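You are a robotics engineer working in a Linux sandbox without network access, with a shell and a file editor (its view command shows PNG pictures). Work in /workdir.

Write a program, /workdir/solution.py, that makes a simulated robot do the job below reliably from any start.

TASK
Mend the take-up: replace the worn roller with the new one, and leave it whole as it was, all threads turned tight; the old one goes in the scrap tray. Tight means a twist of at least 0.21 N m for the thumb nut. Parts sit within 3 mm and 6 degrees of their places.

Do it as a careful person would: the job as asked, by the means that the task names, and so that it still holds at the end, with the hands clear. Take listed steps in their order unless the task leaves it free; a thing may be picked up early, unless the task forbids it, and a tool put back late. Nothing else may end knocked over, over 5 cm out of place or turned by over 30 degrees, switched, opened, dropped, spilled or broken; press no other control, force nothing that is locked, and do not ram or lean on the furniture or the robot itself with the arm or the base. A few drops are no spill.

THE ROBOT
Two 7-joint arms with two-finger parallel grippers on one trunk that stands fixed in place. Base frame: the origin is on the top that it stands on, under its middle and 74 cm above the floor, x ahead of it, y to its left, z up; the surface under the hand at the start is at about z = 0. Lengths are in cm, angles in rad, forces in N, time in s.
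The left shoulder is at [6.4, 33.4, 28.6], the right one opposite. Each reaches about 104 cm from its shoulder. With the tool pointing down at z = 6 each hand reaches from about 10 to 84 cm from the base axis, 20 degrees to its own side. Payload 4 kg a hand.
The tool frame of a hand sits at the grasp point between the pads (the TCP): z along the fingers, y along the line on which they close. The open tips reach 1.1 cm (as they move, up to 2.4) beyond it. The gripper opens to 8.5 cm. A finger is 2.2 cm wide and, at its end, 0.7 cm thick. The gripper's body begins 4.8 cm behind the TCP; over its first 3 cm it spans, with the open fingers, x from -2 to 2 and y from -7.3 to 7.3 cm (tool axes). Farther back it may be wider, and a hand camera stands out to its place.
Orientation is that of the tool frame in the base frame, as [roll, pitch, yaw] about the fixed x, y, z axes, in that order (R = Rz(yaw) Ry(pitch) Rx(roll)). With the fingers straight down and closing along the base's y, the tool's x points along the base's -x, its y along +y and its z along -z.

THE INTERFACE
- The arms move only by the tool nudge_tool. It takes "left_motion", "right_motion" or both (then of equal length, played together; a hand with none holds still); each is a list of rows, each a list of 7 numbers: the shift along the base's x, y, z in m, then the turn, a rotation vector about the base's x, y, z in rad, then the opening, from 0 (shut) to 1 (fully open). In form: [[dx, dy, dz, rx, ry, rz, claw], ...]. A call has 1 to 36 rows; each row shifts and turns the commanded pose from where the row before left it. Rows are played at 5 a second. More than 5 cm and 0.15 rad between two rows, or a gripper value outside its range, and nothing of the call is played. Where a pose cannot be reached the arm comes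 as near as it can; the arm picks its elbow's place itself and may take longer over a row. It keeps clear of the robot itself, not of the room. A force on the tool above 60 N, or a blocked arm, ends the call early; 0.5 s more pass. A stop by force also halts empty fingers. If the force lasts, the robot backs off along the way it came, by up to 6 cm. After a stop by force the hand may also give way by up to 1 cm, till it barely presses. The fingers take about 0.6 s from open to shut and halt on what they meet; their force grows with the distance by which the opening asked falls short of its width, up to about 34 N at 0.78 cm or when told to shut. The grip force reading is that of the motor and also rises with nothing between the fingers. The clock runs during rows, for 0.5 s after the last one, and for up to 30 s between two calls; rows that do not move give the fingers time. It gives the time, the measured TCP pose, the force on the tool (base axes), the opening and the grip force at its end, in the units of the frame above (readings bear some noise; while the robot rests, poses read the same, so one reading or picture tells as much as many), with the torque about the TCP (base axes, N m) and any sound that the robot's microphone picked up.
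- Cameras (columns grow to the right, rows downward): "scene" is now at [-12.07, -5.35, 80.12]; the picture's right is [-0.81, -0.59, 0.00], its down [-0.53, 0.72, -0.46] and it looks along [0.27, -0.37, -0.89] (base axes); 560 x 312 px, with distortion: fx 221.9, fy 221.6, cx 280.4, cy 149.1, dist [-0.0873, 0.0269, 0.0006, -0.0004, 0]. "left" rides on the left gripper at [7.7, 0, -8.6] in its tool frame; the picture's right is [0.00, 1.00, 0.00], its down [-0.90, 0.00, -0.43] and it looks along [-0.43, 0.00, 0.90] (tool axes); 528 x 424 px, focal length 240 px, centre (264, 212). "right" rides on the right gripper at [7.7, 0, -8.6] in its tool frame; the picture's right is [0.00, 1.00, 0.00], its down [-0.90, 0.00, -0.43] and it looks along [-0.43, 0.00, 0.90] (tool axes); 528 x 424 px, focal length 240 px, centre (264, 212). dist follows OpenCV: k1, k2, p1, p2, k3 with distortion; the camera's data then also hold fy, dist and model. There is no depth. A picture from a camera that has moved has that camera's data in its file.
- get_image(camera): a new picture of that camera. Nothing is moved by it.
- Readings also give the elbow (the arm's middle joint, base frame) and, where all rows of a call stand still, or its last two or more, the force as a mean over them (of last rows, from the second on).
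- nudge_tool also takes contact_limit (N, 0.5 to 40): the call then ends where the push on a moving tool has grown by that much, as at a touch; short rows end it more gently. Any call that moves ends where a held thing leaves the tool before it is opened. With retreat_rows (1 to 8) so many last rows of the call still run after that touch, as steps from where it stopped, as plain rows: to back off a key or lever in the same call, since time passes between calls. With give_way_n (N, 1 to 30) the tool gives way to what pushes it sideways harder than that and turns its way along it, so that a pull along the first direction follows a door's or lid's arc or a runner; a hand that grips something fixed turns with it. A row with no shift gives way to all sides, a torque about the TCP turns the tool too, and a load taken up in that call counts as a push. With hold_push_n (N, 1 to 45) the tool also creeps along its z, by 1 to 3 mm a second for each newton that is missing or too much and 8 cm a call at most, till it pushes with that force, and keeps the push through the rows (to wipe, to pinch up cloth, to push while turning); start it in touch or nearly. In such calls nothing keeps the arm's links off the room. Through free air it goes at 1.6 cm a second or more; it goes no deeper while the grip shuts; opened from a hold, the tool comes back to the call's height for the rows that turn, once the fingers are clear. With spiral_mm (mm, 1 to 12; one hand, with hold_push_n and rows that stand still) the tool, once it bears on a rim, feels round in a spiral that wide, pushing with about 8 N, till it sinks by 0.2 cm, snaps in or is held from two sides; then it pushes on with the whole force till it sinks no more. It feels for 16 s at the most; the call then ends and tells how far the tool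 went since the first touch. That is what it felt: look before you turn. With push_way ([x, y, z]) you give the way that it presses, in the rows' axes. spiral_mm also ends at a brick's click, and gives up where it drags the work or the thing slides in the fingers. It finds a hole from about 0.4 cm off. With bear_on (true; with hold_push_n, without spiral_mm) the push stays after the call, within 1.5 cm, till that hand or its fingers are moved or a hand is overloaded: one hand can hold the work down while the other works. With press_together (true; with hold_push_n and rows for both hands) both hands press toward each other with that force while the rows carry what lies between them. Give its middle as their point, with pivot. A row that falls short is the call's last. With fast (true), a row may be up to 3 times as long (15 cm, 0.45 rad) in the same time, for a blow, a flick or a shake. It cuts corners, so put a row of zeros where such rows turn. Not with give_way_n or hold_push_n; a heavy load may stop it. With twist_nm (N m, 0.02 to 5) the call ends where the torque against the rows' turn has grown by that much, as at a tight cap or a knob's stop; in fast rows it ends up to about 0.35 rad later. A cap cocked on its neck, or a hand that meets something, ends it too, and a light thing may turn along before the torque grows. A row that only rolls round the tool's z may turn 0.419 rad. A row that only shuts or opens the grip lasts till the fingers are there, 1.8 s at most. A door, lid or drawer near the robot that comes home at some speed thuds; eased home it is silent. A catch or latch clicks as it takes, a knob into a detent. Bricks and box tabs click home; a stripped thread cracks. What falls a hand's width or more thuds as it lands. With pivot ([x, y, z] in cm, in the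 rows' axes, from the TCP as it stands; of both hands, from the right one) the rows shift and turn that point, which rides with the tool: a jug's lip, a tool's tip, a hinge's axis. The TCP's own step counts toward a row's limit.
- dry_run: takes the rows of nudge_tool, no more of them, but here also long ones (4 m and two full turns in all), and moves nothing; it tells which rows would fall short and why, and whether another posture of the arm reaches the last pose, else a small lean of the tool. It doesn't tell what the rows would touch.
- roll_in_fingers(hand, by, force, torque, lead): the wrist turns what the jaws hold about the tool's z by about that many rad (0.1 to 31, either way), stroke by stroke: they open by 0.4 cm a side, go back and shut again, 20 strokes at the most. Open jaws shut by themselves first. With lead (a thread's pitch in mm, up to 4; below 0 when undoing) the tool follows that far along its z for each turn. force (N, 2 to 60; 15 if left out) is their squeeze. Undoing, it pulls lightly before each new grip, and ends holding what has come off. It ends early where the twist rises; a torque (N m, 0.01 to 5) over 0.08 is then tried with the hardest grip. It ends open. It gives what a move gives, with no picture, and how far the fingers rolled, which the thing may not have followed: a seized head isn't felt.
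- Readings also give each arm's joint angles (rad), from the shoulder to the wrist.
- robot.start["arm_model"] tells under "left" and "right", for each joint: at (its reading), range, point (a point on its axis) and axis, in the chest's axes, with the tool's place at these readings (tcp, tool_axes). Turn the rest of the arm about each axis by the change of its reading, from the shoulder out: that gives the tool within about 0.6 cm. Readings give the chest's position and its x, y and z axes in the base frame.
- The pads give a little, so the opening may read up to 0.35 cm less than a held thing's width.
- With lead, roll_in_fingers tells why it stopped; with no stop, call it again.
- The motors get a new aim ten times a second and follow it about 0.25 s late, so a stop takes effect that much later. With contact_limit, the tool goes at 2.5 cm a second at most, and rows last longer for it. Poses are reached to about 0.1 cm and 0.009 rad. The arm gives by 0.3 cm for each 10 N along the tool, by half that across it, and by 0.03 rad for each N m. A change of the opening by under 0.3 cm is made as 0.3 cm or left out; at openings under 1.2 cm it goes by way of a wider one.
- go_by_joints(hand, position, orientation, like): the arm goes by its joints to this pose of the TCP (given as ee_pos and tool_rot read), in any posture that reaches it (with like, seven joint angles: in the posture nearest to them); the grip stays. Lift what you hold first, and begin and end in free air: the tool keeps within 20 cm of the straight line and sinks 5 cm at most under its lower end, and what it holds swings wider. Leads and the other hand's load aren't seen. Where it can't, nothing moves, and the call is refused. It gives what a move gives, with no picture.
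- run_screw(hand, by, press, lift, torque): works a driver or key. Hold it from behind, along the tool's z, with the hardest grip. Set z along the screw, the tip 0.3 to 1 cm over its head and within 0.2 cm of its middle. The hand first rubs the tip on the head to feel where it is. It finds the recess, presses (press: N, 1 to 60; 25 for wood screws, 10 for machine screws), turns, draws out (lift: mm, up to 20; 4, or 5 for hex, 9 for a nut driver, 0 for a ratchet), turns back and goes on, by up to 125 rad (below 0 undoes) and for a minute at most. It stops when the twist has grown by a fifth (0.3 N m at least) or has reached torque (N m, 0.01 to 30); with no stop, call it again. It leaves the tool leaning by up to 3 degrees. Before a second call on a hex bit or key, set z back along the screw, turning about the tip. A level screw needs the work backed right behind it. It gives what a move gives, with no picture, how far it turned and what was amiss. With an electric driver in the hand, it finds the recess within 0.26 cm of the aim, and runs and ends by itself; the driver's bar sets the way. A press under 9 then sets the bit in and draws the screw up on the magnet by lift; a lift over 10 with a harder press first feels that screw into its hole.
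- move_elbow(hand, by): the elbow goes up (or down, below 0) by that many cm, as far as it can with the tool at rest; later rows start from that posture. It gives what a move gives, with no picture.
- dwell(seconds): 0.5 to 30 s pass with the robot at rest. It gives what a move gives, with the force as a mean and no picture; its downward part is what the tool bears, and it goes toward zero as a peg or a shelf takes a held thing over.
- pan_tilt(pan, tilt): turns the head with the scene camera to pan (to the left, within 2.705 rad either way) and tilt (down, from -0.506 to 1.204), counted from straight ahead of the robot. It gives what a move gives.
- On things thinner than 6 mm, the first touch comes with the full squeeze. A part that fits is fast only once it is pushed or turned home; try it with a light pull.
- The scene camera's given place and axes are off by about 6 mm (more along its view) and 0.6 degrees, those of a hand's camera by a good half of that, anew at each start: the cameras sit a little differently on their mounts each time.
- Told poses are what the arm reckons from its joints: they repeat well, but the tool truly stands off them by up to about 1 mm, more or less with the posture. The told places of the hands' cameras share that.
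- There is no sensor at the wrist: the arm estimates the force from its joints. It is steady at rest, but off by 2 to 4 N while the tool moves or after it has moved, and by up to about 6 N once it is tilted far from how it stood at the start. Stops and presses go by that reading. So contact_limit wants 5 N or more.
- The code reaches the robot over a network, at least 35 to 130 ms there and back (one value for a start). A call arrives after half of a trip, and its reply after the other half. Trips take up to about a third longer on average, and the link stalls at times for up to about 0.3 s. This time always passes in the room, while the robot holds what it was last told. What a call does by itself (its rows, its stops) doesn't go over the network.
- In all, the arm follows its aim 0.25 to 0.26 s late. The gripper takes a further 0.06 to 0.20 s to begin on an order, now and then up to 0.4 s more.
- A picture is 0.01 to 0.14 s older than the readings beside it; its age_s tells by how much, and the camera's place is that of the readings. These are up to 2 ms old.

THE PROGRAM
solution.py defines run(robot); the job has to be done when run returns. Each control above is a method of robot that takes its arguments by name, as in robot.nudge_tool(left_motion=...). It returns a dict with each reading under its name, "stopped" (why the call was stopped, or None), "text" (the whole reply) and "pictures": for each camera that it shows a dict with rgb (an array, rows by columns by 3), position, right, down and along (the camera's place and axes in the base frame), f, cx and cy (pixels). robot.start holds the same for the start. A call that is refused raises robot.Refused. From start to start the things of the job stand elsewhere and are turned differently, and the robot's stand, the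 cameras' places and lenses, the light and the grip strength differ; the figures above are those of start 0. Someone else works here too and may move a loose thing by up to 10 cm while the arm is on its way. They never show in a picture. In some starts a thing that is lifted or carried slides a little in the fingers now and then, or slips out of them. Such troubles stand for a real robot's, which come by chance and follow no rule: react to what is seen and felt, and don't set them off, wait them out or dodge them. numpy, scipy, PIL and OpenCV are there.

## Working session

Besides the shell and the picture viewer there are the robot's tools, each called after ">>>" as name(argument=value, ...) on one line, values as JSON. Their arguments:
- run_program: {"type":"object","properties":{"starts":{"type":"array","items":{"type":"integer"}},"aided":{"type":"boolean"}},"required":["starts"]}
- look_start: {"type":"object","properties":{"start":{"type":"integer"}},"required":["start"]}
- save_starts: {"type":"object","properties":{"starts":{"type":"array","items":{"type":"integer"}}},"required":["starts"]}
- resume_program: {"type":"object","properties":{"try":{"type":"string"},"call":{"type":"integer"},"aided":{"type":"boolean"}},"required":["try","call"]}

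Start 0 reads:
time_s: 0.0
left_ee_pos: [46.03, -1.38, 38.49]
left_tool_rot: [3.141, 0.002, -3.141]
left_contact_force: [0.0, 0.0, 0.0]
left_wrist_torque: [0.0, 0.0, 0.0]
left_gripper_width: 8.53
left_gripper_force: 0.1
left_joint angles: [0.737, 0.539, 0.061, 0.88, -0.031, 1.723, 2.454]
left_elbow: [22.39, 18.89, 64.71]
right_ee_pos: [41.11, -47.43, 37.24]
right_tool_rot: [-3.14, 0.0, 3.141]
right_contact_force: [0.0, 0.0, 0.0]
right_wrist_torque: [0.0, 0.0, 0.0]
right_gripper_width: 8.53
right_gripper_force: 0.1
right_joint angles: [0.452, 0.222, 1.079, 1.503, -0.194, 1.531, -2.517]
right_elbow: [15.19, -29.49, 69.5]
chest position: [-0.02, -0.01, 28.57]
chest axes: [[1.0, 0.0, 0.0], [0.0, 1.0, 0.0], [0.0, 0.0, 1.0]]
head pan, tilt: [-0.937, 1.093]
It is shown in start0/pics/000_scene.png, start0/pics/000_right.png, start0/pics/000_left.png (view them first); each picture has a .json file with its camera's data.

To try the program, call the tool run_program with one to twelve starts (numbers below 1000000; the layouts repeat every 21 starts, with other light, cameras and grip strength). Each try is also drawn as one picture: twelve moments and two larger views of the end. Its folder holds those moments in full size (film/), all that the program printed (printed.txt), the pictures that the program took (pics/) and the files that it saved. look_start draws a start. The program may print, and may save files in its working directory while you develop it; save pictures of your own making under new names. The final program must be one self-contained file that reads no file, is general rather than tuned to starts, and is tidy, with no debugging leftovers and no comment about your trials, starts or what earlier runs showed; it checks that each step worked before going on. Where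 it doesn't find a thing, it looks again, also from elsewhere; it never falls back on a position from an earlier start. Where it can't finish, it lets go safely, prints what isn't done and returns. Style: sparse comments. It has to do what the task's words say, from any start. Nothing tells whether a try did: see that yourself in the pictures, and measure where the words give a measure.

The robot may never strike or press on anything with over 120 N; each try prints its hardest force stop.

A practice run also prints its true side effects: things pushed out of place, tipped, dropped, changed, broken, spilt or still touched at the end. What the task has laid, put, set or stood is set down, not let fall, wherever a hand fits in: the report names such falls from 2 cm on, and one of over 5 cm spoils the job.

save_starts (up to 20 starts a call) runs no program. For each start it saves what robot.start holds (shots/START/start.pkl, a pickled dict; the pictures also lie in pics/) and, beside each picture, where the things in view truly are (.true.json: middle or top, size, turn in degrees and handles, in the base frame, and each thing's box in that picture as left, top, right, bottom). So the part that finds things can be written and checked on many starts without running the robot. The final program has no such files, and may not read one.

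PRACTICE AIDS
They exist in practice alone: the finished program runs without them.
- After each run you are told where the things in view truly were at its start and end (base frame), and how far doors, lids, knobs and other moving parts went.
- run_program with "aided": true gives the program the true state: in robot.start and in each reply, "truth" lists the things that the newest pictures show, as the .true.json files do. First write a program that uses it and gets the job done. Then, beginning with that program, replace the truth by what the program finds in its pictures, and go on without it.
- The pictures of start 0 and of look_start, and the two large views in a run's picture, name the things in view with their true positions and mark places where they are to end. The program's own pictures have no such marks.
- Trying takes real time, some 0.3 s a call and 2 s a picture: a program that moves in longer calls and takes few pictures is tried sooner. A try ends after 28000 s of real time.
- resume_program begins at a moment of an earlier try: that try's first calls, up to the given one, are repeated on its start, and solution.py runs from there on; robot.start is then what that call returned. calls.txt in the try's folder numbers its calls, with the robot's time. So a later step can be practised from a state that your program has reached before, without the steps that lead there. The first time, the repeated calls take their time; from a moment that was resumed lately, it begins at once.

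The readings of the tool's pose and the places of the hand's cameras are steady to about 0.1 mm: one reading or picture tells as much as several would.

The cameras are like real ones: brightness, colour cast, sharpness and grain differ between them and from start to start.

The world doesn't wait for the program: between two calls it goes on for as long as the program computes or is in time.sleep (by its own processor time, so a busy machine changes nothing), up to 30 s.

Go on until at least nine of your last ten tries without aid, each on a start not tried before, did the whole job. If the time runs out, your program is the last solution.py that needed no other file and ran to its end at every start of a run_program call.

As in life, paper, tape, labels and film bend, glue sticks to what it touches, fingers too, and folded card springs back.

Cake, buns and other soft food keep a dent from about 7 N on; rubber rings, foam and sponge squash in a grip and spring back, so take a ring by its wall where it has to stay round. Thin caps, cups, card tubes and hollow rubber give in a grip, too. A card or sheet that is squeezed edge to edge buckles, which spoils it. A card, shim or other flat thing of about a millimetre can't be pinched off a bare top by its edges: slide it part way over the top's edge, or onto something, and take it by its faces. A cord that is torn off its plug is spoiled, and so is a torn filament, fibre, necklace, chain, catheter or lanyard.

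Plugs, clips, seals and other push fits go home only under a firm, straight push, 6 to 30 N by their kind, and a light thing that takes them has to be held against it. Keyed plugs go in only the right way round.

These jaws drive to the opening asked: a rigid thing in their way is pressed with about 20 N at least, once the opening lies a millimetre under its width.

```bash
cd /workdir; ls -laR . | head -50; cat start0/pics/*.json; nproc; free -g; python3 -V; pip list 2>/dev/null
```

```text
.:
total 16
drwxr-xr-x  4 agent agent 4096 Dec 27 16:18 .
drwxr-xr-x 22 root  root  4096 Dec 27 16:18 ..
drwxr-xr-x  2 agent agent 4096 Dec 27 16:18 pics
drwxr-xr-x  3 agent agent 4096 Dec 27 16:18 start0

./pics:
total 8
drwxr-xr-x 2 agent agent 4096 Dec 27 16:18 .
drwxr-xr-x 4 agent agent 4096 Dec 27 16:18 ..

./start0:
total 12
drwxr-xr-x 3 agent agent 4096 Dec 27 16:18 .
drwxr-xr-x 4 agent agent 4096 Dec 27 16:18 ..
drwxr-xr-x 2 agent agent 4096 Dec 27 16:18 pics

./start0/pics:
total 868
drwxr-xr-x 2 agent agent   4096 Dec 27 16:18 .
drwxr-xr-x 3 agent agent   4096 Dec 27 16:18 ..
-rw-r--r-- 1 agent agent    191 Jan  1  1970 000_left.json
-rw-r--r-- 1 agent agent 292483 Jan  1  1970 000_left.png
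-rw-r--r-- 1 agent agent    192 Jan  1  1970 000_right.json
-rw-r--r-- 1 agent agent 338927 Jan  1  1970 000_right.png
-rw-r--r-- 1 agent agent    275 Jan  1  1970 000_scene.json
-rw-r--r-- 1 agent agent 232764 Jan  1  1970 000_scene.png
{"position": [38.35, -1.31, 47.17], "right": [-0.0021, 1.0, 0.0019], "down": [0.9025, 0.0011, 0.4308], "along": [0.4308, 0.0026, -0.9025], "f": 239.6, "cx": 264.0, "cy": 212.0, "age_s": 0.04}{"position": [33.4, -47.3, 45.81], "right": [-0.0016, 1.0, -0.0006], "down": [0.9027, 0.0019, 0.4303], "along": [0.4303, 0.0001, -0.9027], "f": 239.6, "cx": 264.0, "cy": 212.0, "age_s": 0.054}{"position": [-12.07, -5.35, 80.12], "right": [-0.8064, -0.5914, 0.0], "down": [-0.525, 0.7158, -0.4606], "along": [0.2724, -0.3714, -0.8876], "f": 221.9, "cx": 280.4, "cy": 149.1, "fy": 221.6, "dist": [-0.0873, 0.0269, 0.0006, -0.0004, 0], "model": "radial", "age_s": 0.046}2
               total        used        free      shared  buff/cache   available
Mem:               3           0           3           0           0           3
Swap:              0           0           0
Python 3.13.15
```

View /workdir/start0/pics/000_scene.png

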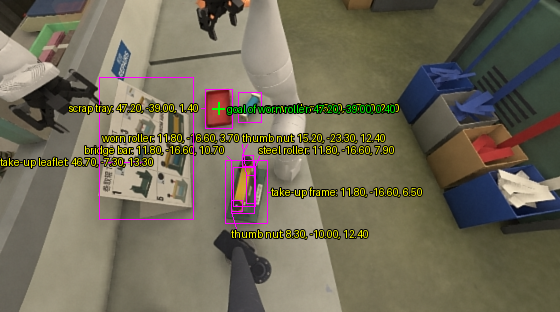

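View /workdir/start0/pics/000_right.png

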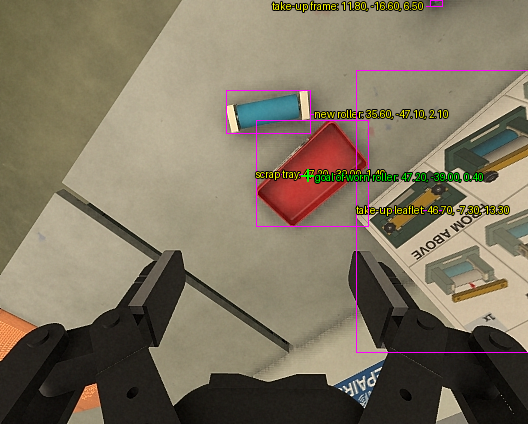

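View /workdir/start0/pics/000_left.png

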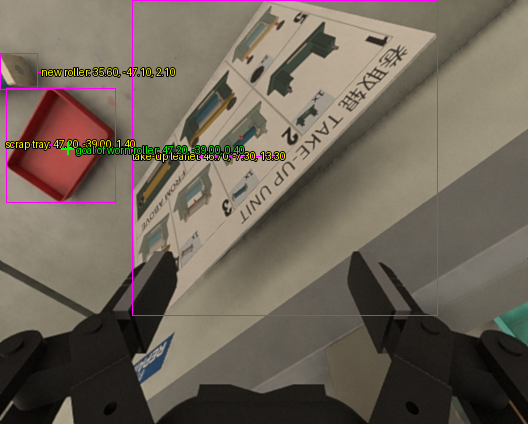

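>>> save_starts(starts=[0,1,2,3,4,5,6,7,8,9,10,11,12,13,14,15,16,17,18,19])

```text
shots/0: start.pkl, pics/000_scene.true.json, pics/000_right.true.json, pics/000_left.true.json
shots/1: start.pkl, pics/000_scene.true.json, pics/000_right.true.json, pics/000_left.true.json
shots/2: start.pkl, pics/000_scene.true.json, pics/000_right.true.json, pics/000_left.true.json
shots/3: start.pkl, pics/000_scene.true.json, pics/000_right.true.json, pics/000_left.true.json
shots/4: start.pkl, pics/000_scene.true.json, pics/000_right.true.json, pics/000_left.true.json
shots/5: start.pkl, pics/000_scene.true.json, pics/000_right.true.json, pics/000_left.true.json
shots/6: start.pkl, pics/000_scene.true.json, pics/000_right.true.json, pics/000_left.true.json
shots/7: start.pkl, pics/000_scene.true.json, pics/000_right.true.json, pics/000_left.true.json
shots/8: start.pkl, pics/000_scene.true.json, pics/000_right.true.json, pics/000_left.true.json
shots/9: start.pkl, pics/000_scene.true.json, pics/000_right.true.json, pics/000_left.true.json
shots/10: start.pkl, pics/000_scene.true.json, pics/000_right.true.json, pics/000_left.true.json
shots/11: start.pkl, pics/000_scene.true.json, pics/000_right.true.json, pics/000_left.true.json
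shots/12: start.pkl, pics/000_scene.true.json, pics/000_right.true.json, pics/000_left.true.json
shots/13: start.pkl, pics/000_scene.true.json, pics/000_right.true.json, pics/000_left.true.json
shots/14: start.pkl, pics/000_scene.true.json, pics/000_right.true.json, pics/000_left.true.json
shots/15: start.pkl, pics/000_scene.true.json, pics/000_right.true.json, pics/000_left.true.json
shots/16: start.pkl, pics/000_scene.true.json, pics/000_right.true.json, pics/000_left.true.json
shots/17: start.pkl, pics/000_scene.true.json, pics/000_right.true.json, pics/000_left.true.json
shots/18: start.pkl, pics/000_scene.true.json, pics/000_right.true.json, pics/000_left.true.json
shots/19: start.pkl, pics/000_scene.true.json, pics/000_right.true.json, pics/000_left.true.json
```

>>> look_start(start=1)

```text
time_s: 0.0
left_ee_pos: [54.0, -5.37, 32.11]
left_tool_rot: [3.14, -0.002, 3.14]
left_contact_force: [0.0, 0.0, 0.0]
left_wrist_torque: [0.0, 0.0, 0.0]
left_gripper_width: 8.53
left_gripper_force: 0.0
left_joint angles: [0.693, 0.813, 0.077, 0.579, -0.058, 1.752, 2.492]
left_elbow: [29.91, 13.9, 57.49]
right_ee_pos: [41.27, -47.23, 39.71]
right_tool_rot: [-3.142, 0.0, 3.141]
right_contact_force: [0.0, 0.0, 0.0]
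right_wrist_torque: [0.0, 0.0, 0.0]
right_gripper_width: 8.53
right_gripper_force: 0.0
right_joint angles: [0.44, 0.22, 1.073, 1.422, -0.194, 1.611, -2.527]
right_elbow: [15.21, -29.61, 69.51]
chest position: [-0.02, 0.01, 28.58]
chest axes: [[1.0, 0.0, 0.0], [0.0, 1.0, 0.0], [0.0, 0.0, 1.0]]
head pan, tilt: [-0.552, 1.126]
pictures: runs/002_start1/pics/000_scene.png, runs/002_start1/pics/000_right.png, runs/002_start1/pics/000_left.png
```

```bash
cd /workdir; cat shots/0/pics/000_scene.true.json; echo; python3 -c "
import pickle
d=pickle.load(open('shots/0/start.pkl','rb'))
for k,v in d.items():
    if k=='pictures':
        for c,p in v.items(): print(c,{a:(b if a!='rgb' else b.shape) for a,b in p.items()})
    else: print(k,repr(v))
"; python3 -c "
import numpy,scipy,cv2,PIL;print(numpy.__version__,scipy.__version__,cv2.__version__,PIL.__version__)
import matplotlib"
```

```text
{"time_s": 0.0, "things": [{"name": "take-up frame", "centre": [11.8, -16.6, 6.5], "size": [20.0, 11.0, 12.9], "yaw": -62.0, "tilt": 0, "foot_top_z": [0.0, 12.9], "box": [225, 160, 267, 223]}, {"name": "new roller", "centre": [35.6, -47.1, 2.1], "size": [13.1, 4.2, 4.2], "yaw": -80.0, "tilt": 0, "foot_top_z": [0.0, 4.2], "box": [238, 92, 261, 122]}, {"name": "steel roller", "centre": [11.8, -16.6, 7.9], "size": [13.1, 4.2, 4.2], "yaw": -62.0, "tilt": 0, "foot_top_z": [5.8, 10.0], "box": [233, 167, 255, 206]}, {"name": "bridge bar", "centre": [11.8, -16.6, 10.7], "size": [18.0, 3.0, 1.2], "yaw": -62.0, "tilt": 0, "foot_top_z": [10.1, 11.3], "box": [231, 160, 254, 213]}, {"name": "thumb nut", "centre": [8.3, -10.0, 12.4], "size": [3.2, 3.2, 2.2], "yaw": -62.0, "tilt": 0, "foot_top_z": [11.3, 13.5], "box": [231, 200, 242, 211]}, {"name": "thumb nut", "centre": [15.2, -23.3, 12.4], "size": [3.2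, 3.2, 2.2], "yaw": -62.0, "tilt": 0, "foot_top_z": [11.3, 13.5], "box": [242, 155, 253, 166]}, {"name": "worn roller", "centre": [11.8, -16.6, 3.7], "size": [13.1, 4.2, 4.2], "yaw": -62.0, "tilt": 0, "foot_top_z": [1.6, 5.8], "box": [246, 175, 255, 203]}, {"name": "scrap tray", "top": [47.2, -39.0, 0.4], "size": [17.6, 9.6], "yaw": -45.0}, {"name": "take-up leaflet", "centre": [46.7, -7.3, 13.3], "size": [42.0, 19.3, 26.5], "yaw": -41.0, "tilt": 0, "foot_top_z": [0.0, 26.5], "box": [99, 77, 193, 219]}, {"name": "scrap tray", "centre": [47.2, -39.0, 1.4], "size": [19.0, 11.0, 2.8], "yaw": -45.0, "tilt": 0, "foot_top_z": [0.0, 2.8], "box": [205, 89, 232, 128]}]}
stopped None
text 'time_s: 0.0\nleft_ee_pos: [46.03, -1.38, 38.49]\nleft_tool_rot: [3.141, 0.002, -3.141]\nleft_contact_force: [0.0, 0.0, 0.0]\nleft_wrist_torque: [0.0, 0.0, 0.0]\nleft_gripper_width: 8.53\nleft_gripper_force: 0.1\nleft_joint angles: [0.737, 0.539, 0.061, 0.88, -0.031, 1.723, 2.454]\nleft_elbow: [22.39, 18.89, 64.71]\nright_ee_pos: [41.11, -47.43, 37.24]\nright_tool_rot: [-3.14, 0.0, 3.141]\nright_contact_force: [0.0, 0.0, 0.0]\nright_wrist_torque: [0.0, 0.0, 0.0]\nright_gripper_width: 8.53\nright_gripper_force: 0.1\nright_joint angles: [0.452, 0.222, 1.079, 1.503, -0.194, 1.531, -2.517]\nright_elbow: [15.19, -29.49, 69.5]\nchest position: [-0.02, -0.01, 28.57]\nchest axes: [[1.0, 0.0, 0.0], [0.0, 1.0, 0.0], [0.0, 0.0, 1.0]]\nhead pan, tilt: [-0.937, 1.093]'
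time_s 0.0
left_ee_pos [46.03, -1.38, 38.49]
left_tool_rot [3.141, 0.002, -3.141]
left_contact_force [0.0, 0.0, 0.0]
left_wrist_torque [0.0, 0.0, 0.0]
left_gripper_width 8.53
left_gripper_force 0.1
left_joint angles [0.737, 0.539, 0.061, 0.88, -0.031, 1.723, 2.454]
left_elbow [22.39, 18.89, 64.71]
right_ee_pos [41.11, -47.43, 37.24]
right_tool_rot [-3.14, 0.0, 3.141]
right_contact_force [0.0, 0.0, 0.0]
right_wrist_torque [0.0, 0.0, 0.0]
right_gripper_width 8.53
right_gripper_force 0.1
right_joint angles [0.452, 0.222, 1.079, 1.503, -0.194, 1.531, -2.517]
right_elbow [15.19, -29.49, 69.5]
chest position [-0.02, -0.01, 28.57]
chest axes [[1.0, 0.0, 0.0], [0.0, 1.0, 0.0], [0.0, 0.0, 1.0]]
head pan, tilt [-0.937, 1.093]
scene {'position': array([-12.07,  -5.35,  80.12]), 'right': array([-0.8064, -0.5914,  0.    ]), 'down': array([-0.525 ,  0.7158, -0.4606]), 'along': array([ 0.2724, -0.3714, -0.8876]), 'f': 221.9, 'cx': 280.4, 'cy': 149.1, 'fy': 221.6, 'dist': array([-0.0873,  0.0269,  0.0006, -0.0004,  0.    ]), 'model': 'radial', 'age_s': 0.046, 'rgb': (312, 560, 3)}
right {'position': array([ 33.4 , -47.3 ,  45.81]), 'right': array([-1.6e-03,  1.0e+00, -6.0e-04]), 'down': array([0.9027, 0.0019, 0.4303]), 'along': array([ 4.303e-01,  1.000e-04, -9.027e-01]), 'f': 239.6, 'cx': 264.0, 'cy': 212.0, 'age_s': 0.054, 'rgb': (424, 528, 3)}
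left {'position': array([38.35, -1.31, 47.17]), 'right': array([-0.0021,  1.    ,  0.0019]), 'down': array([0.9025, 0.0011, 0.4308]), 'along': array([ 0.4308,  0.0026, -0.9025]), 'f': 239.6, 'cx': 264.0, 'cy': 212.0, 'age_s': 0.04, 'rgb': (424, 528, 3)}
arm_model {'left': {'at': [0.73601, 0.53931, 0.06178, 0.87877, -0.03142, 1.72351, 2.45323], 'range': [[-3.05433, 3.05433], [-2.19911, 2.19911], [-3.05433, 3.05433], [0.03491, 2.53073], [-3.05433, 3.05433], [-2.04204, 2.04204], [-3.05433, 3.05433]], 'point': [[6.0, 33.0, -12.83], [6.36, 33.4, 0.0], [14.8, 26.62, 18.05], [22.4, 18.87, 36.09], [37.91, 5.29, 39.25], [45.99, -1.37, 40.87], [46.0, -1.38, 24.12]], 'axis': [[0.0, 0.0, -1.0], [0.6714, 0.7411, 0.0], [0.3806, -0.3448, 0.858], [0.6308, 0.7753, 0.0317], [0.7635, -0.6275, 0.1527], [0.6348, 0.7726, 0.0007], [0.001, 0.0002, -1.0]], 'slides': [False, False, False, False, False, False, False], 'tcp': [46.01, -1.37, 9.92], 'tool_axes': [[-1.0, -0.0006, -0.001], [-0.0006, 1.0, 0.0002], [0.001, 0.0002, -1.0]]}, 'right': {'at': [0.45134, 0.22253, 1.07914, 1.50325, -0.19426, 1.53118, -2.51659], 'range': [[-3.05433, 3.05433], [-2.19911, 2.19911], [-3.05433, 3.05433], [0.03491, 2.53073], [-3.05433, 3.05433], [-2.04204, 2.04204], [-3.05433, 3.05433]], 'point': [[6.0, -33.0, -12.83], [6.23, -33.48, 0.0], [10.69, -32.03, 20.52], [15.23, -29.5, 40.92], [32.48, -41.17, 40.0], [41.08, -47.35, 39.6], [41.09, -47.37, 22.85]], 'axis': [[0.0, 0.0, 1.0], [-0.4362, 0.8999, 0.0], [-0.1985, -0.0962, -0.9754], [0.5679, 0.7998, -0.1945], [-0.8104, 0.5846, 0.038], [0.585, 0.811, -0.0016], [-0.0003, 0.0021, 1.0]], 'slides': [False, False, False, False, False, False, False], 'tcp': [41.1, -47.41, 8.65], 'tool_axes': [[-1.0, -0.0001, -0.0003], [-0.0001, 1.0, -0.0021], [0.0003, -0.0021, -1.0]]}}
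2.3.5 1.16.1 4.12.0 12.3.0Traceback (most recent call last):
  File "<string>", line 3, in <module>
    import matplotlib
ModuleNotFoundError: No module named 'matplotlib'
```

```bash
cd /workdir; python3 -c "
import json,pickle
for s in range(20):
    t=json.load(open(f'shots/{s}/pics/000_scene.true.json'))
    d=pickle.load(open(f'shots/{s}/start.pkl','rb'))
    print(s, d['left_ee_pos'], d['right_ee_pos'], d['pictures']['scene']['position'], d['pictures']['scene']['rgb'].shape)
    for o in (t if isinstance(t,list) else t['things']):
        print('   ',{k:v for k,v in o.items() if k!='box'})
" | head -60
python3 -c "
from PIL import Image
ims=[Image.open(f'/workdir/shots/{s}/pics/000_scene.png') for s in range(20)]
W=Image.new('RGB',(560*3,312*4))
for i in range(12): W.paste(ims[i],(560*(i%3),312*(i//3)))
W.save('/tmp/a.png')
W=Image.new('RGB',(560*3,312*3))
for i in range(8): W.paste(ims[12+i],(560*(i%3),312*(i//3)))
W.save('/tmp/b.png')
"
```

```text
0 [46.03, -1.38, 38.49] [41.11, -47.43, 37.24] [-12.07  -5.35  80.12] (312, 560, 3)
    {'name': 'take-up frame', 'centre': [11.8, -16.6, 6.5], 'size': [20.0, 11.0, 12.9], 'yaw': -62.0, 'tilt': 0, 'foot_top_z': [0.0, 12.9]}
    {'name': 'new roller', 'centre': [35.6, -47.1, 2.1], 'size': [13.1, 4.2, 4.2], 'yaw': -80.0, 'tilt': 0, 'foot_top_z': [0.0, 4.2]}
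    {'name': 'steel roller', 'centre': [11.8, -16.6, 7.9], 'size': [13.1, 4.2, 4.2], 'yaw': -62.0, 'tilt': 0, 'foot_top_z': [5.8, 10.0]}
    {'name': 'bridge bar', 'centre': [11.8, -16.6, 10.7], 'size': [18.0, 3.0, 1.2], 'yaw': -62.0, 'tilt': 0, 'foot_top_z': [10.1, 11.3]}
    {'name': 'thumb nut', 'centre': [8.3, -10.0, 12.4], 'size': [3.2, 3.2, 2.2], 'yaw': -62.0, 'tilt': 0, 'foot_top_z': [11.3, 13.5]}
    {'name': 'thumb nut', 'centre': [15.2, -23.3, 12.4], 'size': [3.2, 3.2, 2.2], 'yaw': -62.0, 'tilt': 0, 'foot_top_z': [11.3, 13.5]}
    {'name': 'worn roller', 'centre': [11.8, -16.6, 3.7], 'size': [13.1, 4.2, 4.2], 'yaw': -62.0, 'tilt': 0, 'foot_top_z': [1.6, 5.8]}
    {'name': 'scrap tray', 'top': [47.2, -39.0, 0.4], 'size': [17.6, 9.6], 'yaw': -45.0}
    {'name': 'take-up leaflet', 'centre': [46.7, -7.3, 13.3], 'size': [42.0, 19.3, 26.5], 'yaw': -41.0, 'tilt': 0, 'foot_top_z': [0.0, 26.5]}
    {'name': 'scrap tray', 'centre': [47.2, -39.0, 1.4], 'size': [19.0, 11.0, 2.8], 'yaw': -45.0, 'tilt': 0, 'foot_top_z': [0.0, 2.8]}
1 [54.0, -5.37, 32.11] [41.27, -47.23, 39.71] [-10.56  -3.34  79.9 ] (312, 560, 3)
    {'name': 'take-up frame', 'centre': [8.8, -15.3, 6.5], 'size': [20.0, 11.0, 12.9], 'yaw': -60.0, 'tilt': 0, 'foot_top_z': [0.0, 12.9]}
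    {'name': 'new roller', 'centre': [32.6, -40.2, 2.1], 'size': [13.1, 4.2, 4.2], 'yaw': -53.0, 'tilt': 0, 'foot_top_z': [0.0, 4.2]}
    {'name': 'steel roller', 'centre': [8.8, -15.3, 7.9], 'size': [13.1, 4.2, 4.2], 'yaw': -60.0, 'tilt': 0, 'foot_top_z': [5.8, 10.0]}
    {'name': 'bridge bar', 'centre': [8.8, -15.3, 10.7], 'size': [18.0, 3.0, 1.2], 'yaw': -60.0, 'tilt': 0, 'foot_top_z': [10.1, 11.3]}
    {'name': 'thumb nut', 'centre': [5.1, -8.7, 12.4], 'size': [3.2, 3.2, 2.2], 'yaw': -60.0, 'tilt': 0, 'foot_top_z': [11.3, 13.5]}
    {'name': 'thumb nut', 'centre': [12.5, -21.8, 12.4], 'size': [3.2, 3.2, 2.2], 'yaw': -60.0, 'tilt': 0, 'foot_top_z': [11.3, 13.5]}
    {'name': 'worn roller', 'centre': [8.8, -15.3, 3.7], 'size': [13.1, 4.2, 4.2], 'yaw': -60.0, 'tilt': 0, 'foot_top_z': [1.6, 5.8]}
    {'name': 'scrap tray', 'top': [47.2, -39.0, 0.4], 'size': [17.6, 9.6], 'yaw': -45.0}
    {'name': 'take-up leaflet', 'centre': [36.6, -3.3, 13.3], 'size': [42.0, 19.3, 26.5], 'yaw': -47.0, 'tilt': 0, 'foot_top_z': [0.0, 26.5]}
    {'name': 'scrap tray', 'centre': [47.2, -39.0, 1.4], 'size': [19.0, 11.0, 2.8], 'yaw': -45.0, 'tilt': 0, 'foot_top_z': [0.0, 2.8]}
2 [45.98, -1.35, 40.3] [43.27, -44.68, 40.05] [-11.    -2.96  79.45] (312, 560, 3)
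    {'name': 'take-up frame', 'centre': [14.4, -8.2, 6.5], 'size': [20.0, 11.0, 12.9], 'yaw': -74.0, 'tilt': 0, 'foot_top_z': [0.0, 12.9]}
    {'name': 'new roller', 'centre': [2.3, -46.4, 2.1], 'size': [13.1, 4.2, 4.2], 'yaw': -102.0, 'tilt': 0, 'foot_top_z': [0.0, 4.2]}
    {'name': 'steel roller', 'centre': [14.4, -8.2, 7.9], 'size': [13.1, 4.2, 4.2], 'yaw': -74.0, 'tilt': 0, 'foot_top_z': [5.8, 10.0]}
    {'name': 'bridge bar', 'centre': [14.4, -8.2, 10.7], 'size': [18.0, 3.0, 1.2], 'yaw': -74.0, 'tilt': 0, 'foot_top_z': [10.1, 11.3]}
    {'name': 'thumb nut', 'centre': [12.3, -1.0, 12.4], 'size': [3.2, 3.2, 2.2], 'yaw': -74.0, 'tilt': 0, 'foot_top_z': [11.3, 13.5]}
    {'name': 'thumb nut', 'centre': [16.5, -15.4, 12.4], 'size': [3.2, 3.2, 2.2], 'yaw': -74.0, 'tilt': 0, 'foot_top_z': [11.3, 13.5]}
    {'name': 'worn roller', 'centre': [14.4, -8.2, 3.7], 'size': [13.1, 4.2, 4.2], 'yaw': -74.0, 'tilt': 0, 'foot_top_z': [1.6, 5.8]}
    {'name': 'scrap tray', 'top': [25.8, -51.0, 0.4], 'size': [17.6, 9.6], 'yaw': -90.0}
    {'name': 'take-up leaflet', 'centre': [49.6, -18.9, 13.3], 'size': [42.0, 19.3, 26.5], 'yaw': -84.0, 'tilt': 0, 'foot_top_z': [0.0, 26.5]}
    {'name': 'scrap tray', 'centre': [25.8, -51.0, 1.4], 'size': [19.0, 11.0, 2.8], 'yaw': -90.0, 'tilt': 0, 'foot_top_z': [0.0, 2.8]}
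3 [53.67, -8.57, 29.05] [40.67, -54.48, 34.04] [-10.54  -1.96  79.45] (312, 560, 3)
    {'name': 'take-up frame', 'centre': [12.5, -17.0, 6.5], 'size': [20.0, 11.0, 12.9], 'yaw': -17.0, 'tilt': 0, 'foot_top_z': [0.0, 12.9]}
    {'name': 'new roller', 'centre': [25.0, -54.7, 2.1], 'size': [13.1, 4.2, 4.2], 'yaw': -37.0, 'tilt': 0, 'foot_top_z': [0.0, 4.2]}
    {'name': 'steel roller', 'centre': [12.5, -17.0, 7.9], 'size': [13.1, 4.2, 4.2], 'yaw': -17.0, 'tilt': 0, 'foot_top_z': [5.8, 10.0]}
    {'name': 'bridge bar', 'centre': [12.5, -17.0, 10.7], 'size': [18.0, 3.0, 1.2], 'yaw': -17.0, 'tilt': 0, 'foot_top_z': [10.1, 11.3]}
    {'name': 'thumb nut', 'centre': [5.3, -14.7, 12.4], 'size': [3.2, 3.2, 2.2], 'yaw': -17.0, 'tilt': 0, 'foot_top_z': [11.3, 13.5]}
    {'name': 'thumb nut', 'centre': [19.7, -19.2, 12.4], 'size': [3.2, 3.2, 2.2], 'yaw': -17.0, 'tilt': 0, 'foot_top_z': [11.3, 13.5]}
    {'name': 'worn roller', 'centre': [12.5, -17.0, 3.7], 'size': [13.1, 4.2, 4.2], 'yaw': -17.0, 'tilt': 0, 'foot_top_z': [1.6, 5.8]}
    {'name': 'scrap tray', 'top': [47.2, -39.0, 0.4], 'size': [17.6, 9.6], 'yaw': -45.0}
    {'name': 'take-up leaflet', 'centre': [48.5, -5.9, 13.3], 'size': [42.0, 19.3, 26.5], 'yaw': -50.0, 'tilt': 0, 'foot_top_z': [0.0, 26.5]}
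    {'name': 'scrap tray', 'centre': [47.2, -39.0, 1.4], 'size': [19.0, 11.0, 2.8], 'yaw': -45.0, 'tilt': 0, 'foot_top_z': [0.0, 2.8]}
4 [53.86, -7.35, 29.07] [41.95, -65.3, 34.73] [-12.99  -4.96  79.45] (312, 560, 3)
    {'name': 'take-up frame', 'centre': [13.3, -16.7, 6.5], 'size': [20.0, 11.0, 12.9], 'yaw': -16.0, 'tilt': 0, 'foot_top_z': [0.0, 12.9]}
    {'name': 'new roller', 'centre': [38.0, -45.9, 2.1], 'size': [13.1, 4.2, 4.2], 'yaw': -32.0, 'tilt': 0, 'foot_top_z': [0.0, 4.2]}
    {'name': 'steel roller', 'centre': [13.3, -16.7, 7.9], 'size': [13.1, 4.2, 4.2], 'yaw': -16.0, 'tilt': 0, 'foot_top_z': [5.8, 10.0]}
    {'name': 'bridge bar', 'centre': [13.3, -16.7, 10.7], 'size': [18.0, 3.0, 1.2], 'yaw': -16.0, 'tilt': 0, 'foot_top_z': [10.1, 11.3]}
    {'name': 'thumb nut', 'centre': [6.1, -14.7, 12.4], 'size': [3.2, 3.2, 2.2], 'yaw': -16.0, 'tilt': 0, 'foot_top_z': [11.3, 13.5]}
    {'name': 'thumb nut', 'centre': [20.5, -18.8, 12.4], 'size': [3.2, 3.2, 2.2], 'yaw': -16.0, 'tilt': 0, 'foot_top_z': [11.3, 13.5]}
    {'name': 'scrap tray', 'top': [47.2, -39.0, 0.4], 'size': [17.6, 9.6], 'yaw': -45.0}
    {'name': 'take-up leaflet', 'centre': [51.6, -16.9, 13.3], 'size': [42.0, 19.3, 26.5], 'yaw': -43.0, 'tilt': 0, 'foot_top_z': [0.0, 26.5]}
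    {'name': 'scrap tray', 'centre': [47.2, -39.0, 1.4], 'size': [19.0, 11.0, 2.8], 'yaw': -45.0, 'tilt': 0, 'foot_top_z': [0.0, 2.8]}
5 [45.63, -5.28, 37.43] [42.67, -51.22, 37.49] [-9.73 -3.88 80.85] (312, 560, 3)
    {'name': 'take-up frame', 'centre': [14.5, -19.7, 6.5], 'size': [20.0, 11.0, 12.9], 'yaw': -65.0, 'tilt': 0, 'foot_top_z': [0.0, 12.9]}
    {'name': 'new roller', 'centre': [31.3, -46.5, 2.1], 'size': [13.1, 4.2, 4.2], 'yaw': -20.0, 'tilt': 0, 'foot_top_z': [0.0, 4.2]}
    {'name': 'steel roller', 'centre': [14.5, -19.7, 7.9], 'size': [13.1, 4.2, 4.2], 'yaw': -65.0, 'tilt': 0, 'foot_top_z': [5.8, 10.0]}
    {'name': 'bridge bar', 'centre': [14.5, -19.7, 10.7], 'size': [18.0, 3.0, 1.2], 'yaw': -65.0, 'tilt': 0, 'foot_top_z': [10.1, 11.3]}
    {'name': 'thumb nut', 'centre': [11.4, -12.9, 12.4], 'size': [3.2, 3.2, 2.2], 'yaw': -65.0, 'tilt': 0, 'foot_top_z': [11.3, 13.5]}Traceback (most recent call last):
  File "<string>", line 8, in <module>
    print('   ',{k:v for k,v in o.items() if k!='box'})
    ~~~~~^^^^^^^^^^^^^^^^^^^^^^^^^^^^^^^^^^^^^^^^^^^^^^
BrokenPipeError: [Errno 32] Broken pipe
```

View /tmp/a.png

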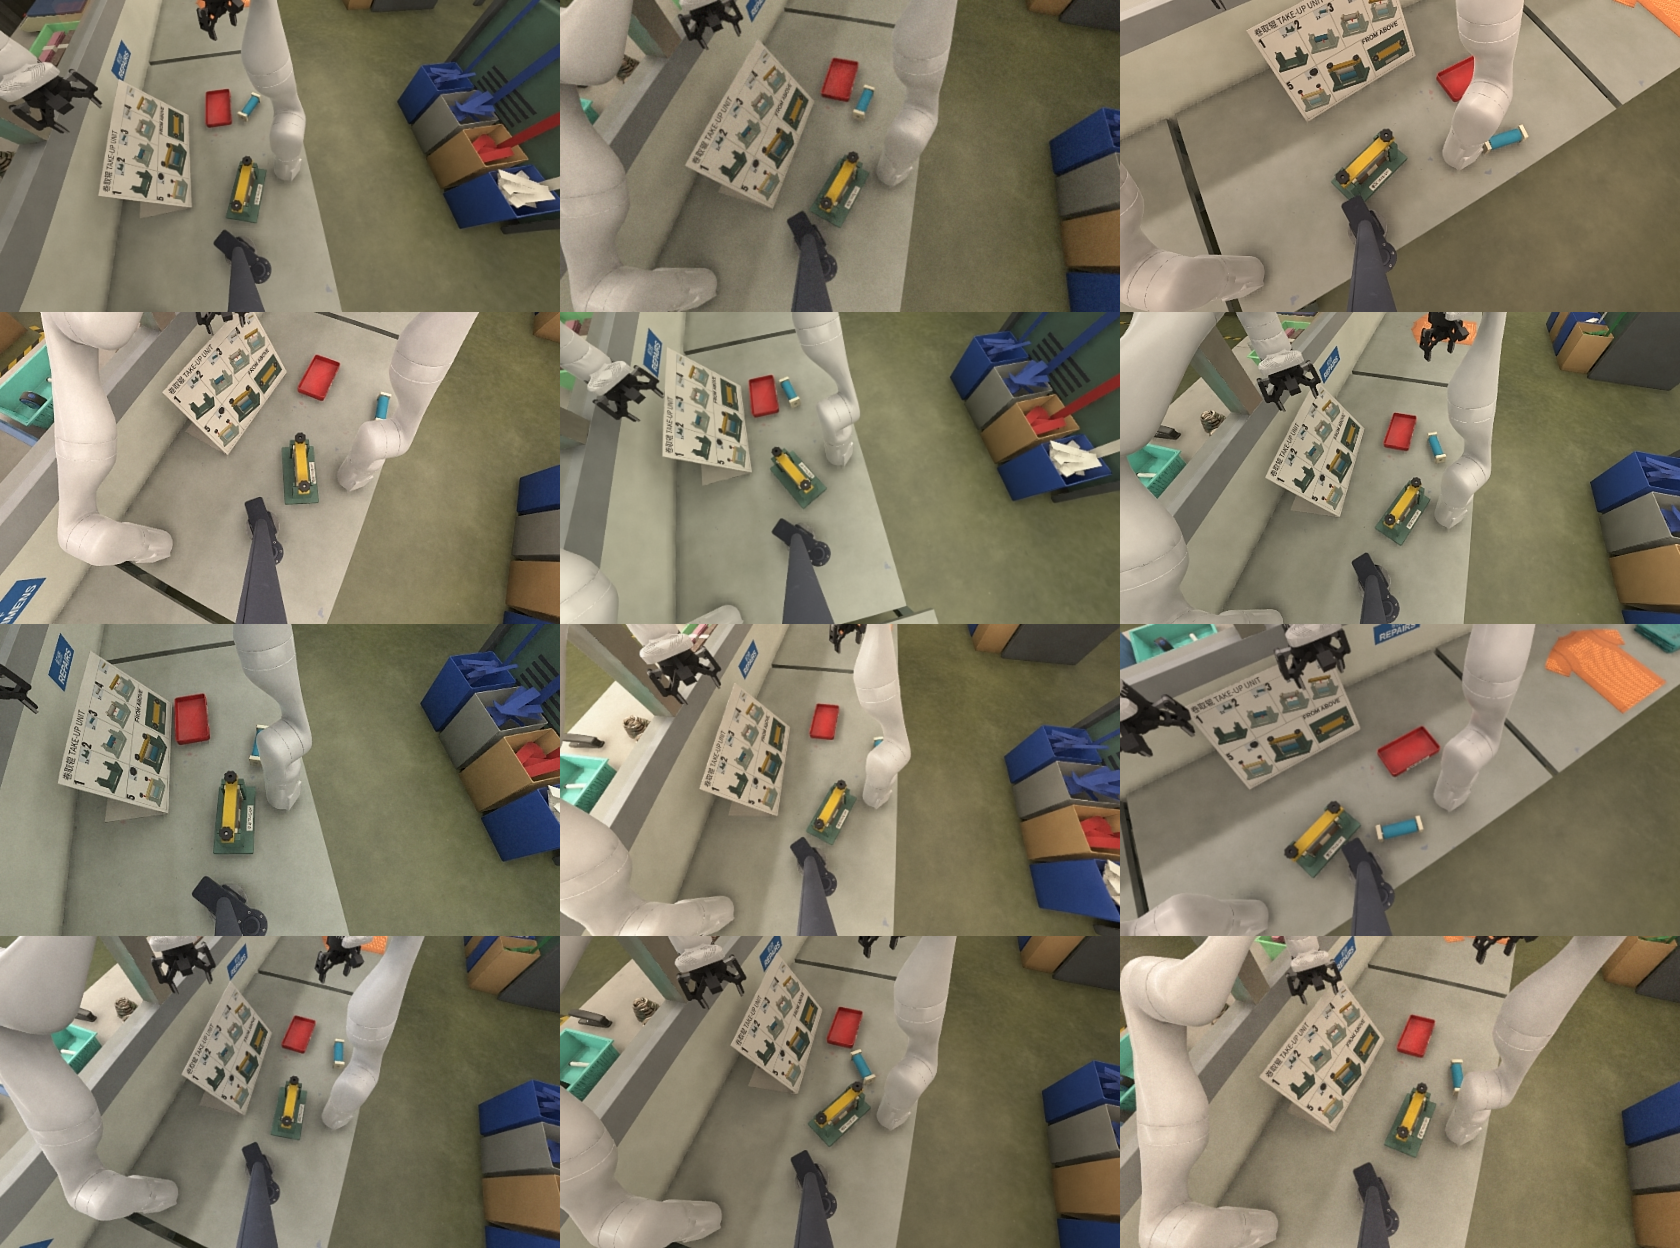

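View /tmp/b.png

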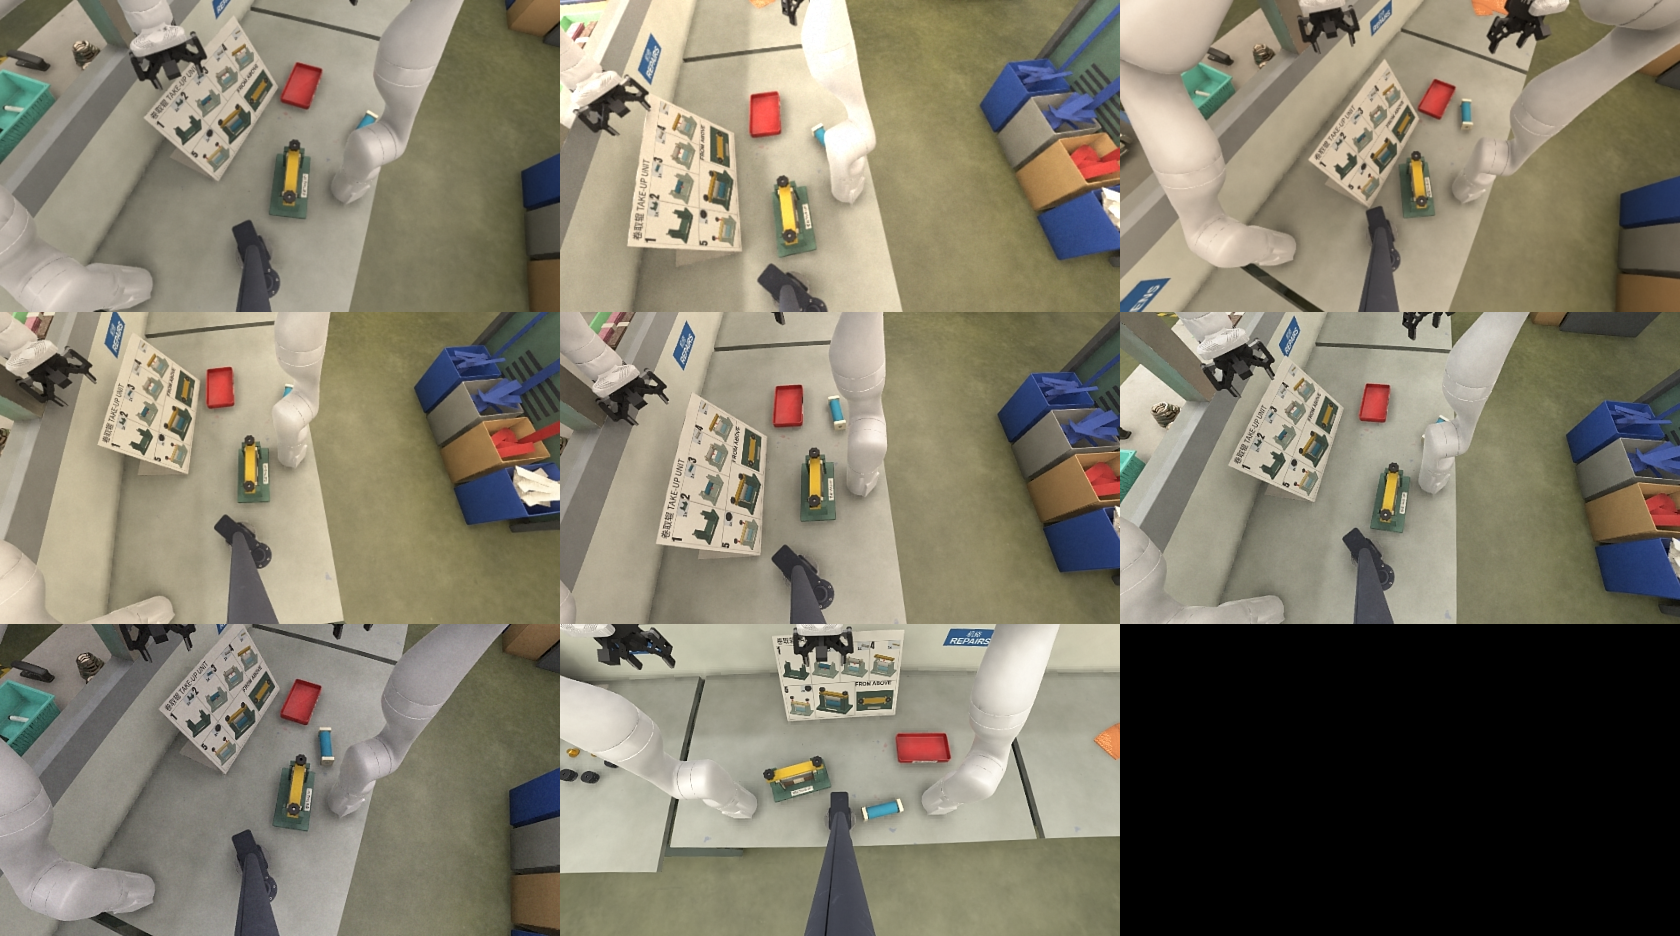

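>>> save_starts(starts=[20])

```text
shots/20: start.pkl, pics/000_scene.true.json, pics/000_right.true.json, pics/000_left.true.json
```

```bash
cd /workdir; python3 -c "
import json,pickle
for s in range(21):
    d=pickle.load(open(f'shots/{s}/start.pkl','rb'))
    T={}
    for c in ['scene','left','right']:
        t=json.load(open(f'shots/{s}/pics/000_{c}.true.json'))
        for o in t['things']:
            if 'centre' in o: T[o['name']]=o
    f=lambda n:(T[n]['centre'][:2],T[n]['yaw']) if n in T else None
    print(s,'F',f('take-up frame'),'N',f('new roller'),'T',f('scrap tray'),'L',f('take-up leaflet'),d['left_ee_pos'],d['right_ee_pos'],d['chest position'], T['take-up frame']['size'],T['bridge bar']['size'], set(T)-{'take-up frame','new roller','scrap tray','take-up leaflet','steel roller','bridge bar','thumb nut','worn roller'})
"

```

```text
0 F ([11.8, -16.6], -62.0) N ([35.6, -47.1], -80.0) T ([47.2, -39.0], -45.0) L ([46.7, -7.3], -41.0) [46.03, -1.38, 38.49] [41.11, -47.43, 37.24] [-0.02, -0.01, 28.57] [20.0, 11.0, 12.9] [18.0, 3.0, 1.2] set()
1 F ([8.8, -15.3], -60.0) N ([32.6, -40.2], -53.0) T ([47.2, -39.0], -45.0) L ([36.6, -3.3], -47.0) [54.0, -5.37, 32.11] [41.27, -47.23, 39.71] [-0.02, 0.01, 28.58] [20.0, 11.0, 12.9] [18.0, 3.0, 1.2] set()
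2 F ([14.4, -8.2], -74.0) N ([2.3, -46.4], -102.0) T ([25.8, -51.0], -90.0) L ([49.6, -18.9], -84.0) [45.98, -1.35, 40.3] [43.27, -44.68, 40.05] [0.01, -0.01, 28.59] [20.0, 11.0, 12.9] [18.0, 3.0, 1.2] set()
3 F ([12.5, -17.0], -17.0) N ([25.0, -54.7], -37.0) T ([47.2, -39.0], -45.0) L ([48.5, -5.9], -50.0) [53.67, -8.57, 29.05] [40.67, -54.48, 34.04] [0.0, -0.01, 28.6] [20.0, 11.0, 12.9] [18.0, 3.0, 1.2] set()
4 F ([13.3, -16.7], -16.0) N ([38.0, -45.9], -32.0) T ([47.2, -39.0], -45.0) L ([51.6, -16.9], -43.0) [53.86, -7.35, 29.07] [41.95, -65.3, 34.73] [-0.01, -0.01, 28.58] [20.0, 11.0, 12.9] [18.0, 3.0, 1.2] set()
5 F ([14.5, -19.7], -65.0) N ([31.3, -46.5], -20.0) T ([47.2, -39.0], -45.0) L ([48.0, -5.5], -39.0) [45.63, -5.28, 37.43] [42.67, -51.22, 37.49] [0.01, -0.0, 28.59] [20.0, 11.0, 12.9] [18.0, 3.0, 1.2] set()
6 F ([12.8, -19.1], -56.0) N ([20.9, -42.7], -65.0) T ([47.2, -39.0], -45.0) L ([51.6, -18.4], -48.0) [45.87, -3.03, 40.13] [40.02, -59.63, 36.36] [-0.01, -0.01, 28.57] [20.0, 11.0, 12.9] [18.0, 3.0, 1.2] set()
7 F ([10.0, -15.5], -65.0) N ([18.3, -47.8], -27.0) T ([47.2, -39.0], -45.0) L ([44.4, -4.1], -38.0) [45.96, -1.67, 41.89] [47.62, -52.18, 33.36] [0.02, -0.01, 28.58] [20.0, 11.0, 12.9] [18.0, 3.0, 1.2] set()
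8 F ([14.5, 6.1], -72.0) N ([4.9, -13.9], -109.0) T ([25.8, -31.0], -90.0) L ([52.1, -0.7], -89.0) [40.46, 21.83, 33.95] [35.37, -12.78, 37.32] [-0.0, -0.01, 28.58] [20.0, 11.0, 12.9] [18.0, 3.0, 1.2] set()
9 F ([14.8, -18.3], -35.0) N ([29.5, -49.3], -33.0) T ([47.2, -39.0], -45.0) L ([43.3, -7.5], -38.0) [45.91, -2.74, 41.9] [40.79, -46.31, 34.21] [-0.01, 0.0, 28.59] [20.0, 11.0, 12.9] [18.0, 3.0, 1.2] set()
10 F ([14.4, -17.7], -76.0) N ([26.6, -34.4], -7.0) T ([47.2, -39.0], -45.0) L ([51.6, -14.7], -40.0) [45.98, -0.93, 36.25] [42.94, -47.64, 36.04] [-0.01, 0.01, 28.58] [20.0, 11.0, 12.9] [18.0, 3.0, 1.2] set()
11 F ([15.0, -19.7], -49.0) N ([22.7, -42.8], -26.0) T ([47.2, -39.0], -45.0) L ([45.1, -4.8], -48.0) [53.72, -8.25, 29.09] [33.92, -52.74, 40.86] [0.01, 0.01, 28.57] [20.0, 11.0, 12.9] [18.0, 3.0, 1.2] set()
12 F ([14.1, -17.8], -32.0) N ([21.0, -48.5], -62.0) T ([47.2, -39.0], -45.0) L ([45.4, -8.4], -52.0) [37.61, -0.21, 33.87] [40.4, -52.27, 37.51] [-0.0, 0.0, 28.57] [20.0, 11.0, 12.9] [18.0, 3.0, 1.2] set()
13 F ([12.8, -15.2], -42.0) N ([20.7, -42.6], -18.0) T ([47.2, -39.0], -45.0) L ([41.0, -5.4], -40.0) [53.98, -6.35, 28.99] [43.18, -61.62, 31.23] [0.01, 0.02, 28.57] [20.0, 11.0, 12.9] [18.0, 3.0, 1.2] set()
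14 F ([11.6, -16.1], -13.0) N ([35.3, -47.3], -24.0) T ([47.2, -39.0], -45.0) L ([31.9, -6.3], -45.0) [45.91, -2.41, 39.24] [32.47, -48.41, 38.32] [-0.01, -0.01, 28.57] [20.0, 11.0, 12.9] [18.0, 3.0, 1.2] set()
15 F ([11.5, -18.8], -49.0) N ([20.9, -50.2], -65.0) T ([47.2, -39.0], -45.0) L ([51.1, -14.2], -50.0) [54.33, -1.58, 32.39] [35.92, -48.53, 38.83] [0.01, 0.0, 28.57] [20.0, 11.0, 12.9] [18.0, 3.0, 1.2] set()
16 F ([14.3, -21.4], -46.0) N ([30.3, -48.4], -37.0) T ([47.2, -39.0], -45.0) L ([34.7, -2.6], -44.0) [54.31, -1.66, 28.96] [39.95, -43.8, 40.87] [0.01, 0.0, 28.56] [20.0, 11.0, 12.9] [18.0, 3.0, 1.2] {'metal zip coil'}
17 F ([9.1, -16.8], -48.0) N ([20.0, -48.1], -78.0) T ([47.2, -39.0], -45.0) L ([47.4, -5.1], -48.0) [45.87, -3.33, 37.33] [33.32, -50.21, 37.7] [0.01, -0.01, 28.59] [20.0, 11.0, 12.9] [18.0, 3.0, 1.2] set()
18 F ([13.0, -19.5], -34.0) N ([25.4, -37.5], -24.0) T ([47.2, -39.0], -45.0) L ([51.0, -12.1], -50.0) [46.01, -0.41, 38.69] [37.13, -45.25, 37.12] [-0.01, -0.01, 28.58] [20.0, 11.0, 12.9] [18.0, 3.0, 1.2] set()
19 F ([14.5, 13.8], -75.0) N ([3.0, -13.9], -78.0) T None L ([49.3, -1.0], -87.0) [36.59, 47.92, 34.25] [37.48, 3.11, 31.68] [0.0, -0.02, 28.56] [20.0, 11.0, 12.9] [18.0, 3.0, 1.2] set()
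20 F ([12.8, -18.5], -35.0) N ([21.6, -40.7], -54.0) T ([47.2, -39.0], -45.0) L ([48.9, -7.2], -46.0) [54.3, -1.58, 33.14] [38.63, -49.4, 34.29] [0.0, -0.0, 28.6] [20.0, 11.0, 12.9] [18.0, 3.0, 1.2] set()
```

```bash
mkdir -p /workdir/dev && cd /workdir && cat > dev/lib0.py <<'EOF'
import numpy as np, pickle
from scipy.spatial.transform import Rotation as Rot

def down(yaw, tilt=0.0):
    """tool pointing down, tool x along heading yaw (deg); tilt about tool y"""
    a=np.radians(yaw)
    x=np.array([np.cos(a),np.sin(a),0]); z=np.array([0,0,-1.0]); y=np.cross(z,x)
    R=np.stack([x,y,z],1)
    return R@Rot.from_rotvec([0,np.radians(tilt),0]).as_matrix()

class Bot:
    def __init__(s,robot):
        s.r=robot; s.last=robot.start; s.claw={'left':1.0,'right':1.0}; s.n=0
    def pose(s,h):
        return np.array(s.last[h+'_ee_pos'],float), Rot.from_euler('xyz',s.last[h+'_tool_rot']).as_matrix()
    def rows(s,h,p,R,step=4.0,astep=0.14,claw=None):
        p0,R0=s.pose(h)
        d=np.array(p,float)-p0; w=Rot.from_matrix(R@R0.T).as_rotvec()
        n=int(max(1,np.ceil(np.linalg.norm(d)/step),np.ceil(np.linalg.norm(w)/astep)))
        c=s.claw[h] if claw is None else claw
        return [[*(d/n/100),*(w/n),c] for _ in range(n)]
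    def move(s,h,p,R,claw=None,step=4.0,**k):
        rows=s.rows(h,p,R,step=step,claw=claw)
        if claw is not None: s.claw[h]=claw
        for i in range(0,len(rows),36):
            s.last=s.r.nudge_tool(**{h+'_motion':[[float(v) for v in r] for r in rows[i:i+36]]},**k)
            if s.last['stopped']: break
        return s.last
    def dry(s,h,p,R):
        rows=s.rows(h,p,R)
        return s.r.dry_run(**{h+'_motion':[[float(v) for v in r] for r in rows[:36]]})
    def joints(s,h,p,R,like=None):
        k={} if like is None else {'like':[float(v) for v in like]}
        s.last=s.r.go_by_joints(hand=h,position=[float(v) for v in p],orientation=[float(v) for v in Rot.from_matrix(R).as_euler('xyz')],**k)
        return s.last
    def pic(s,c):
        r=s.r.get_image(camera=c)
        return r
def truth(r,name):
    return [t for t in r['truth'] if t['name']==name and 'centre' in t]
EOF
cat > dev/e1.py <<'EOF'
def run(robot):
    b=Bot(robot)
    print(robot.start.keys()); print(robot.start['truth'])
    r=b.move('right',[35,-30,32],down(180+40,-20))
    print(r.keys(), r['pictures'].keys()); print(r['text'])
    r=b.pic('right'); print(r.keys()); print(r['text'])
    r=b.move('right',[35,-22,25],down(180+45,-35))
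    r=b.pic('right')
    b.move('right',[25,-22,30],down(180+45,0))
    for yaw in [-62,28,118,208]:
        for h in ['right','left']:
            r=b.dry(h,[11.8,-16.6,25],down(yaw)); print(h,yaw,r.keys(),r['text'])
    r=b.move('right',[11.8,-16.6,25],down(208)); print(r['text'])
    r=b.pic('right'); print(r['truth'])
EOF
cat dev/lib0.py dev/e1.py > solution.py
```

```text
(no output)
```

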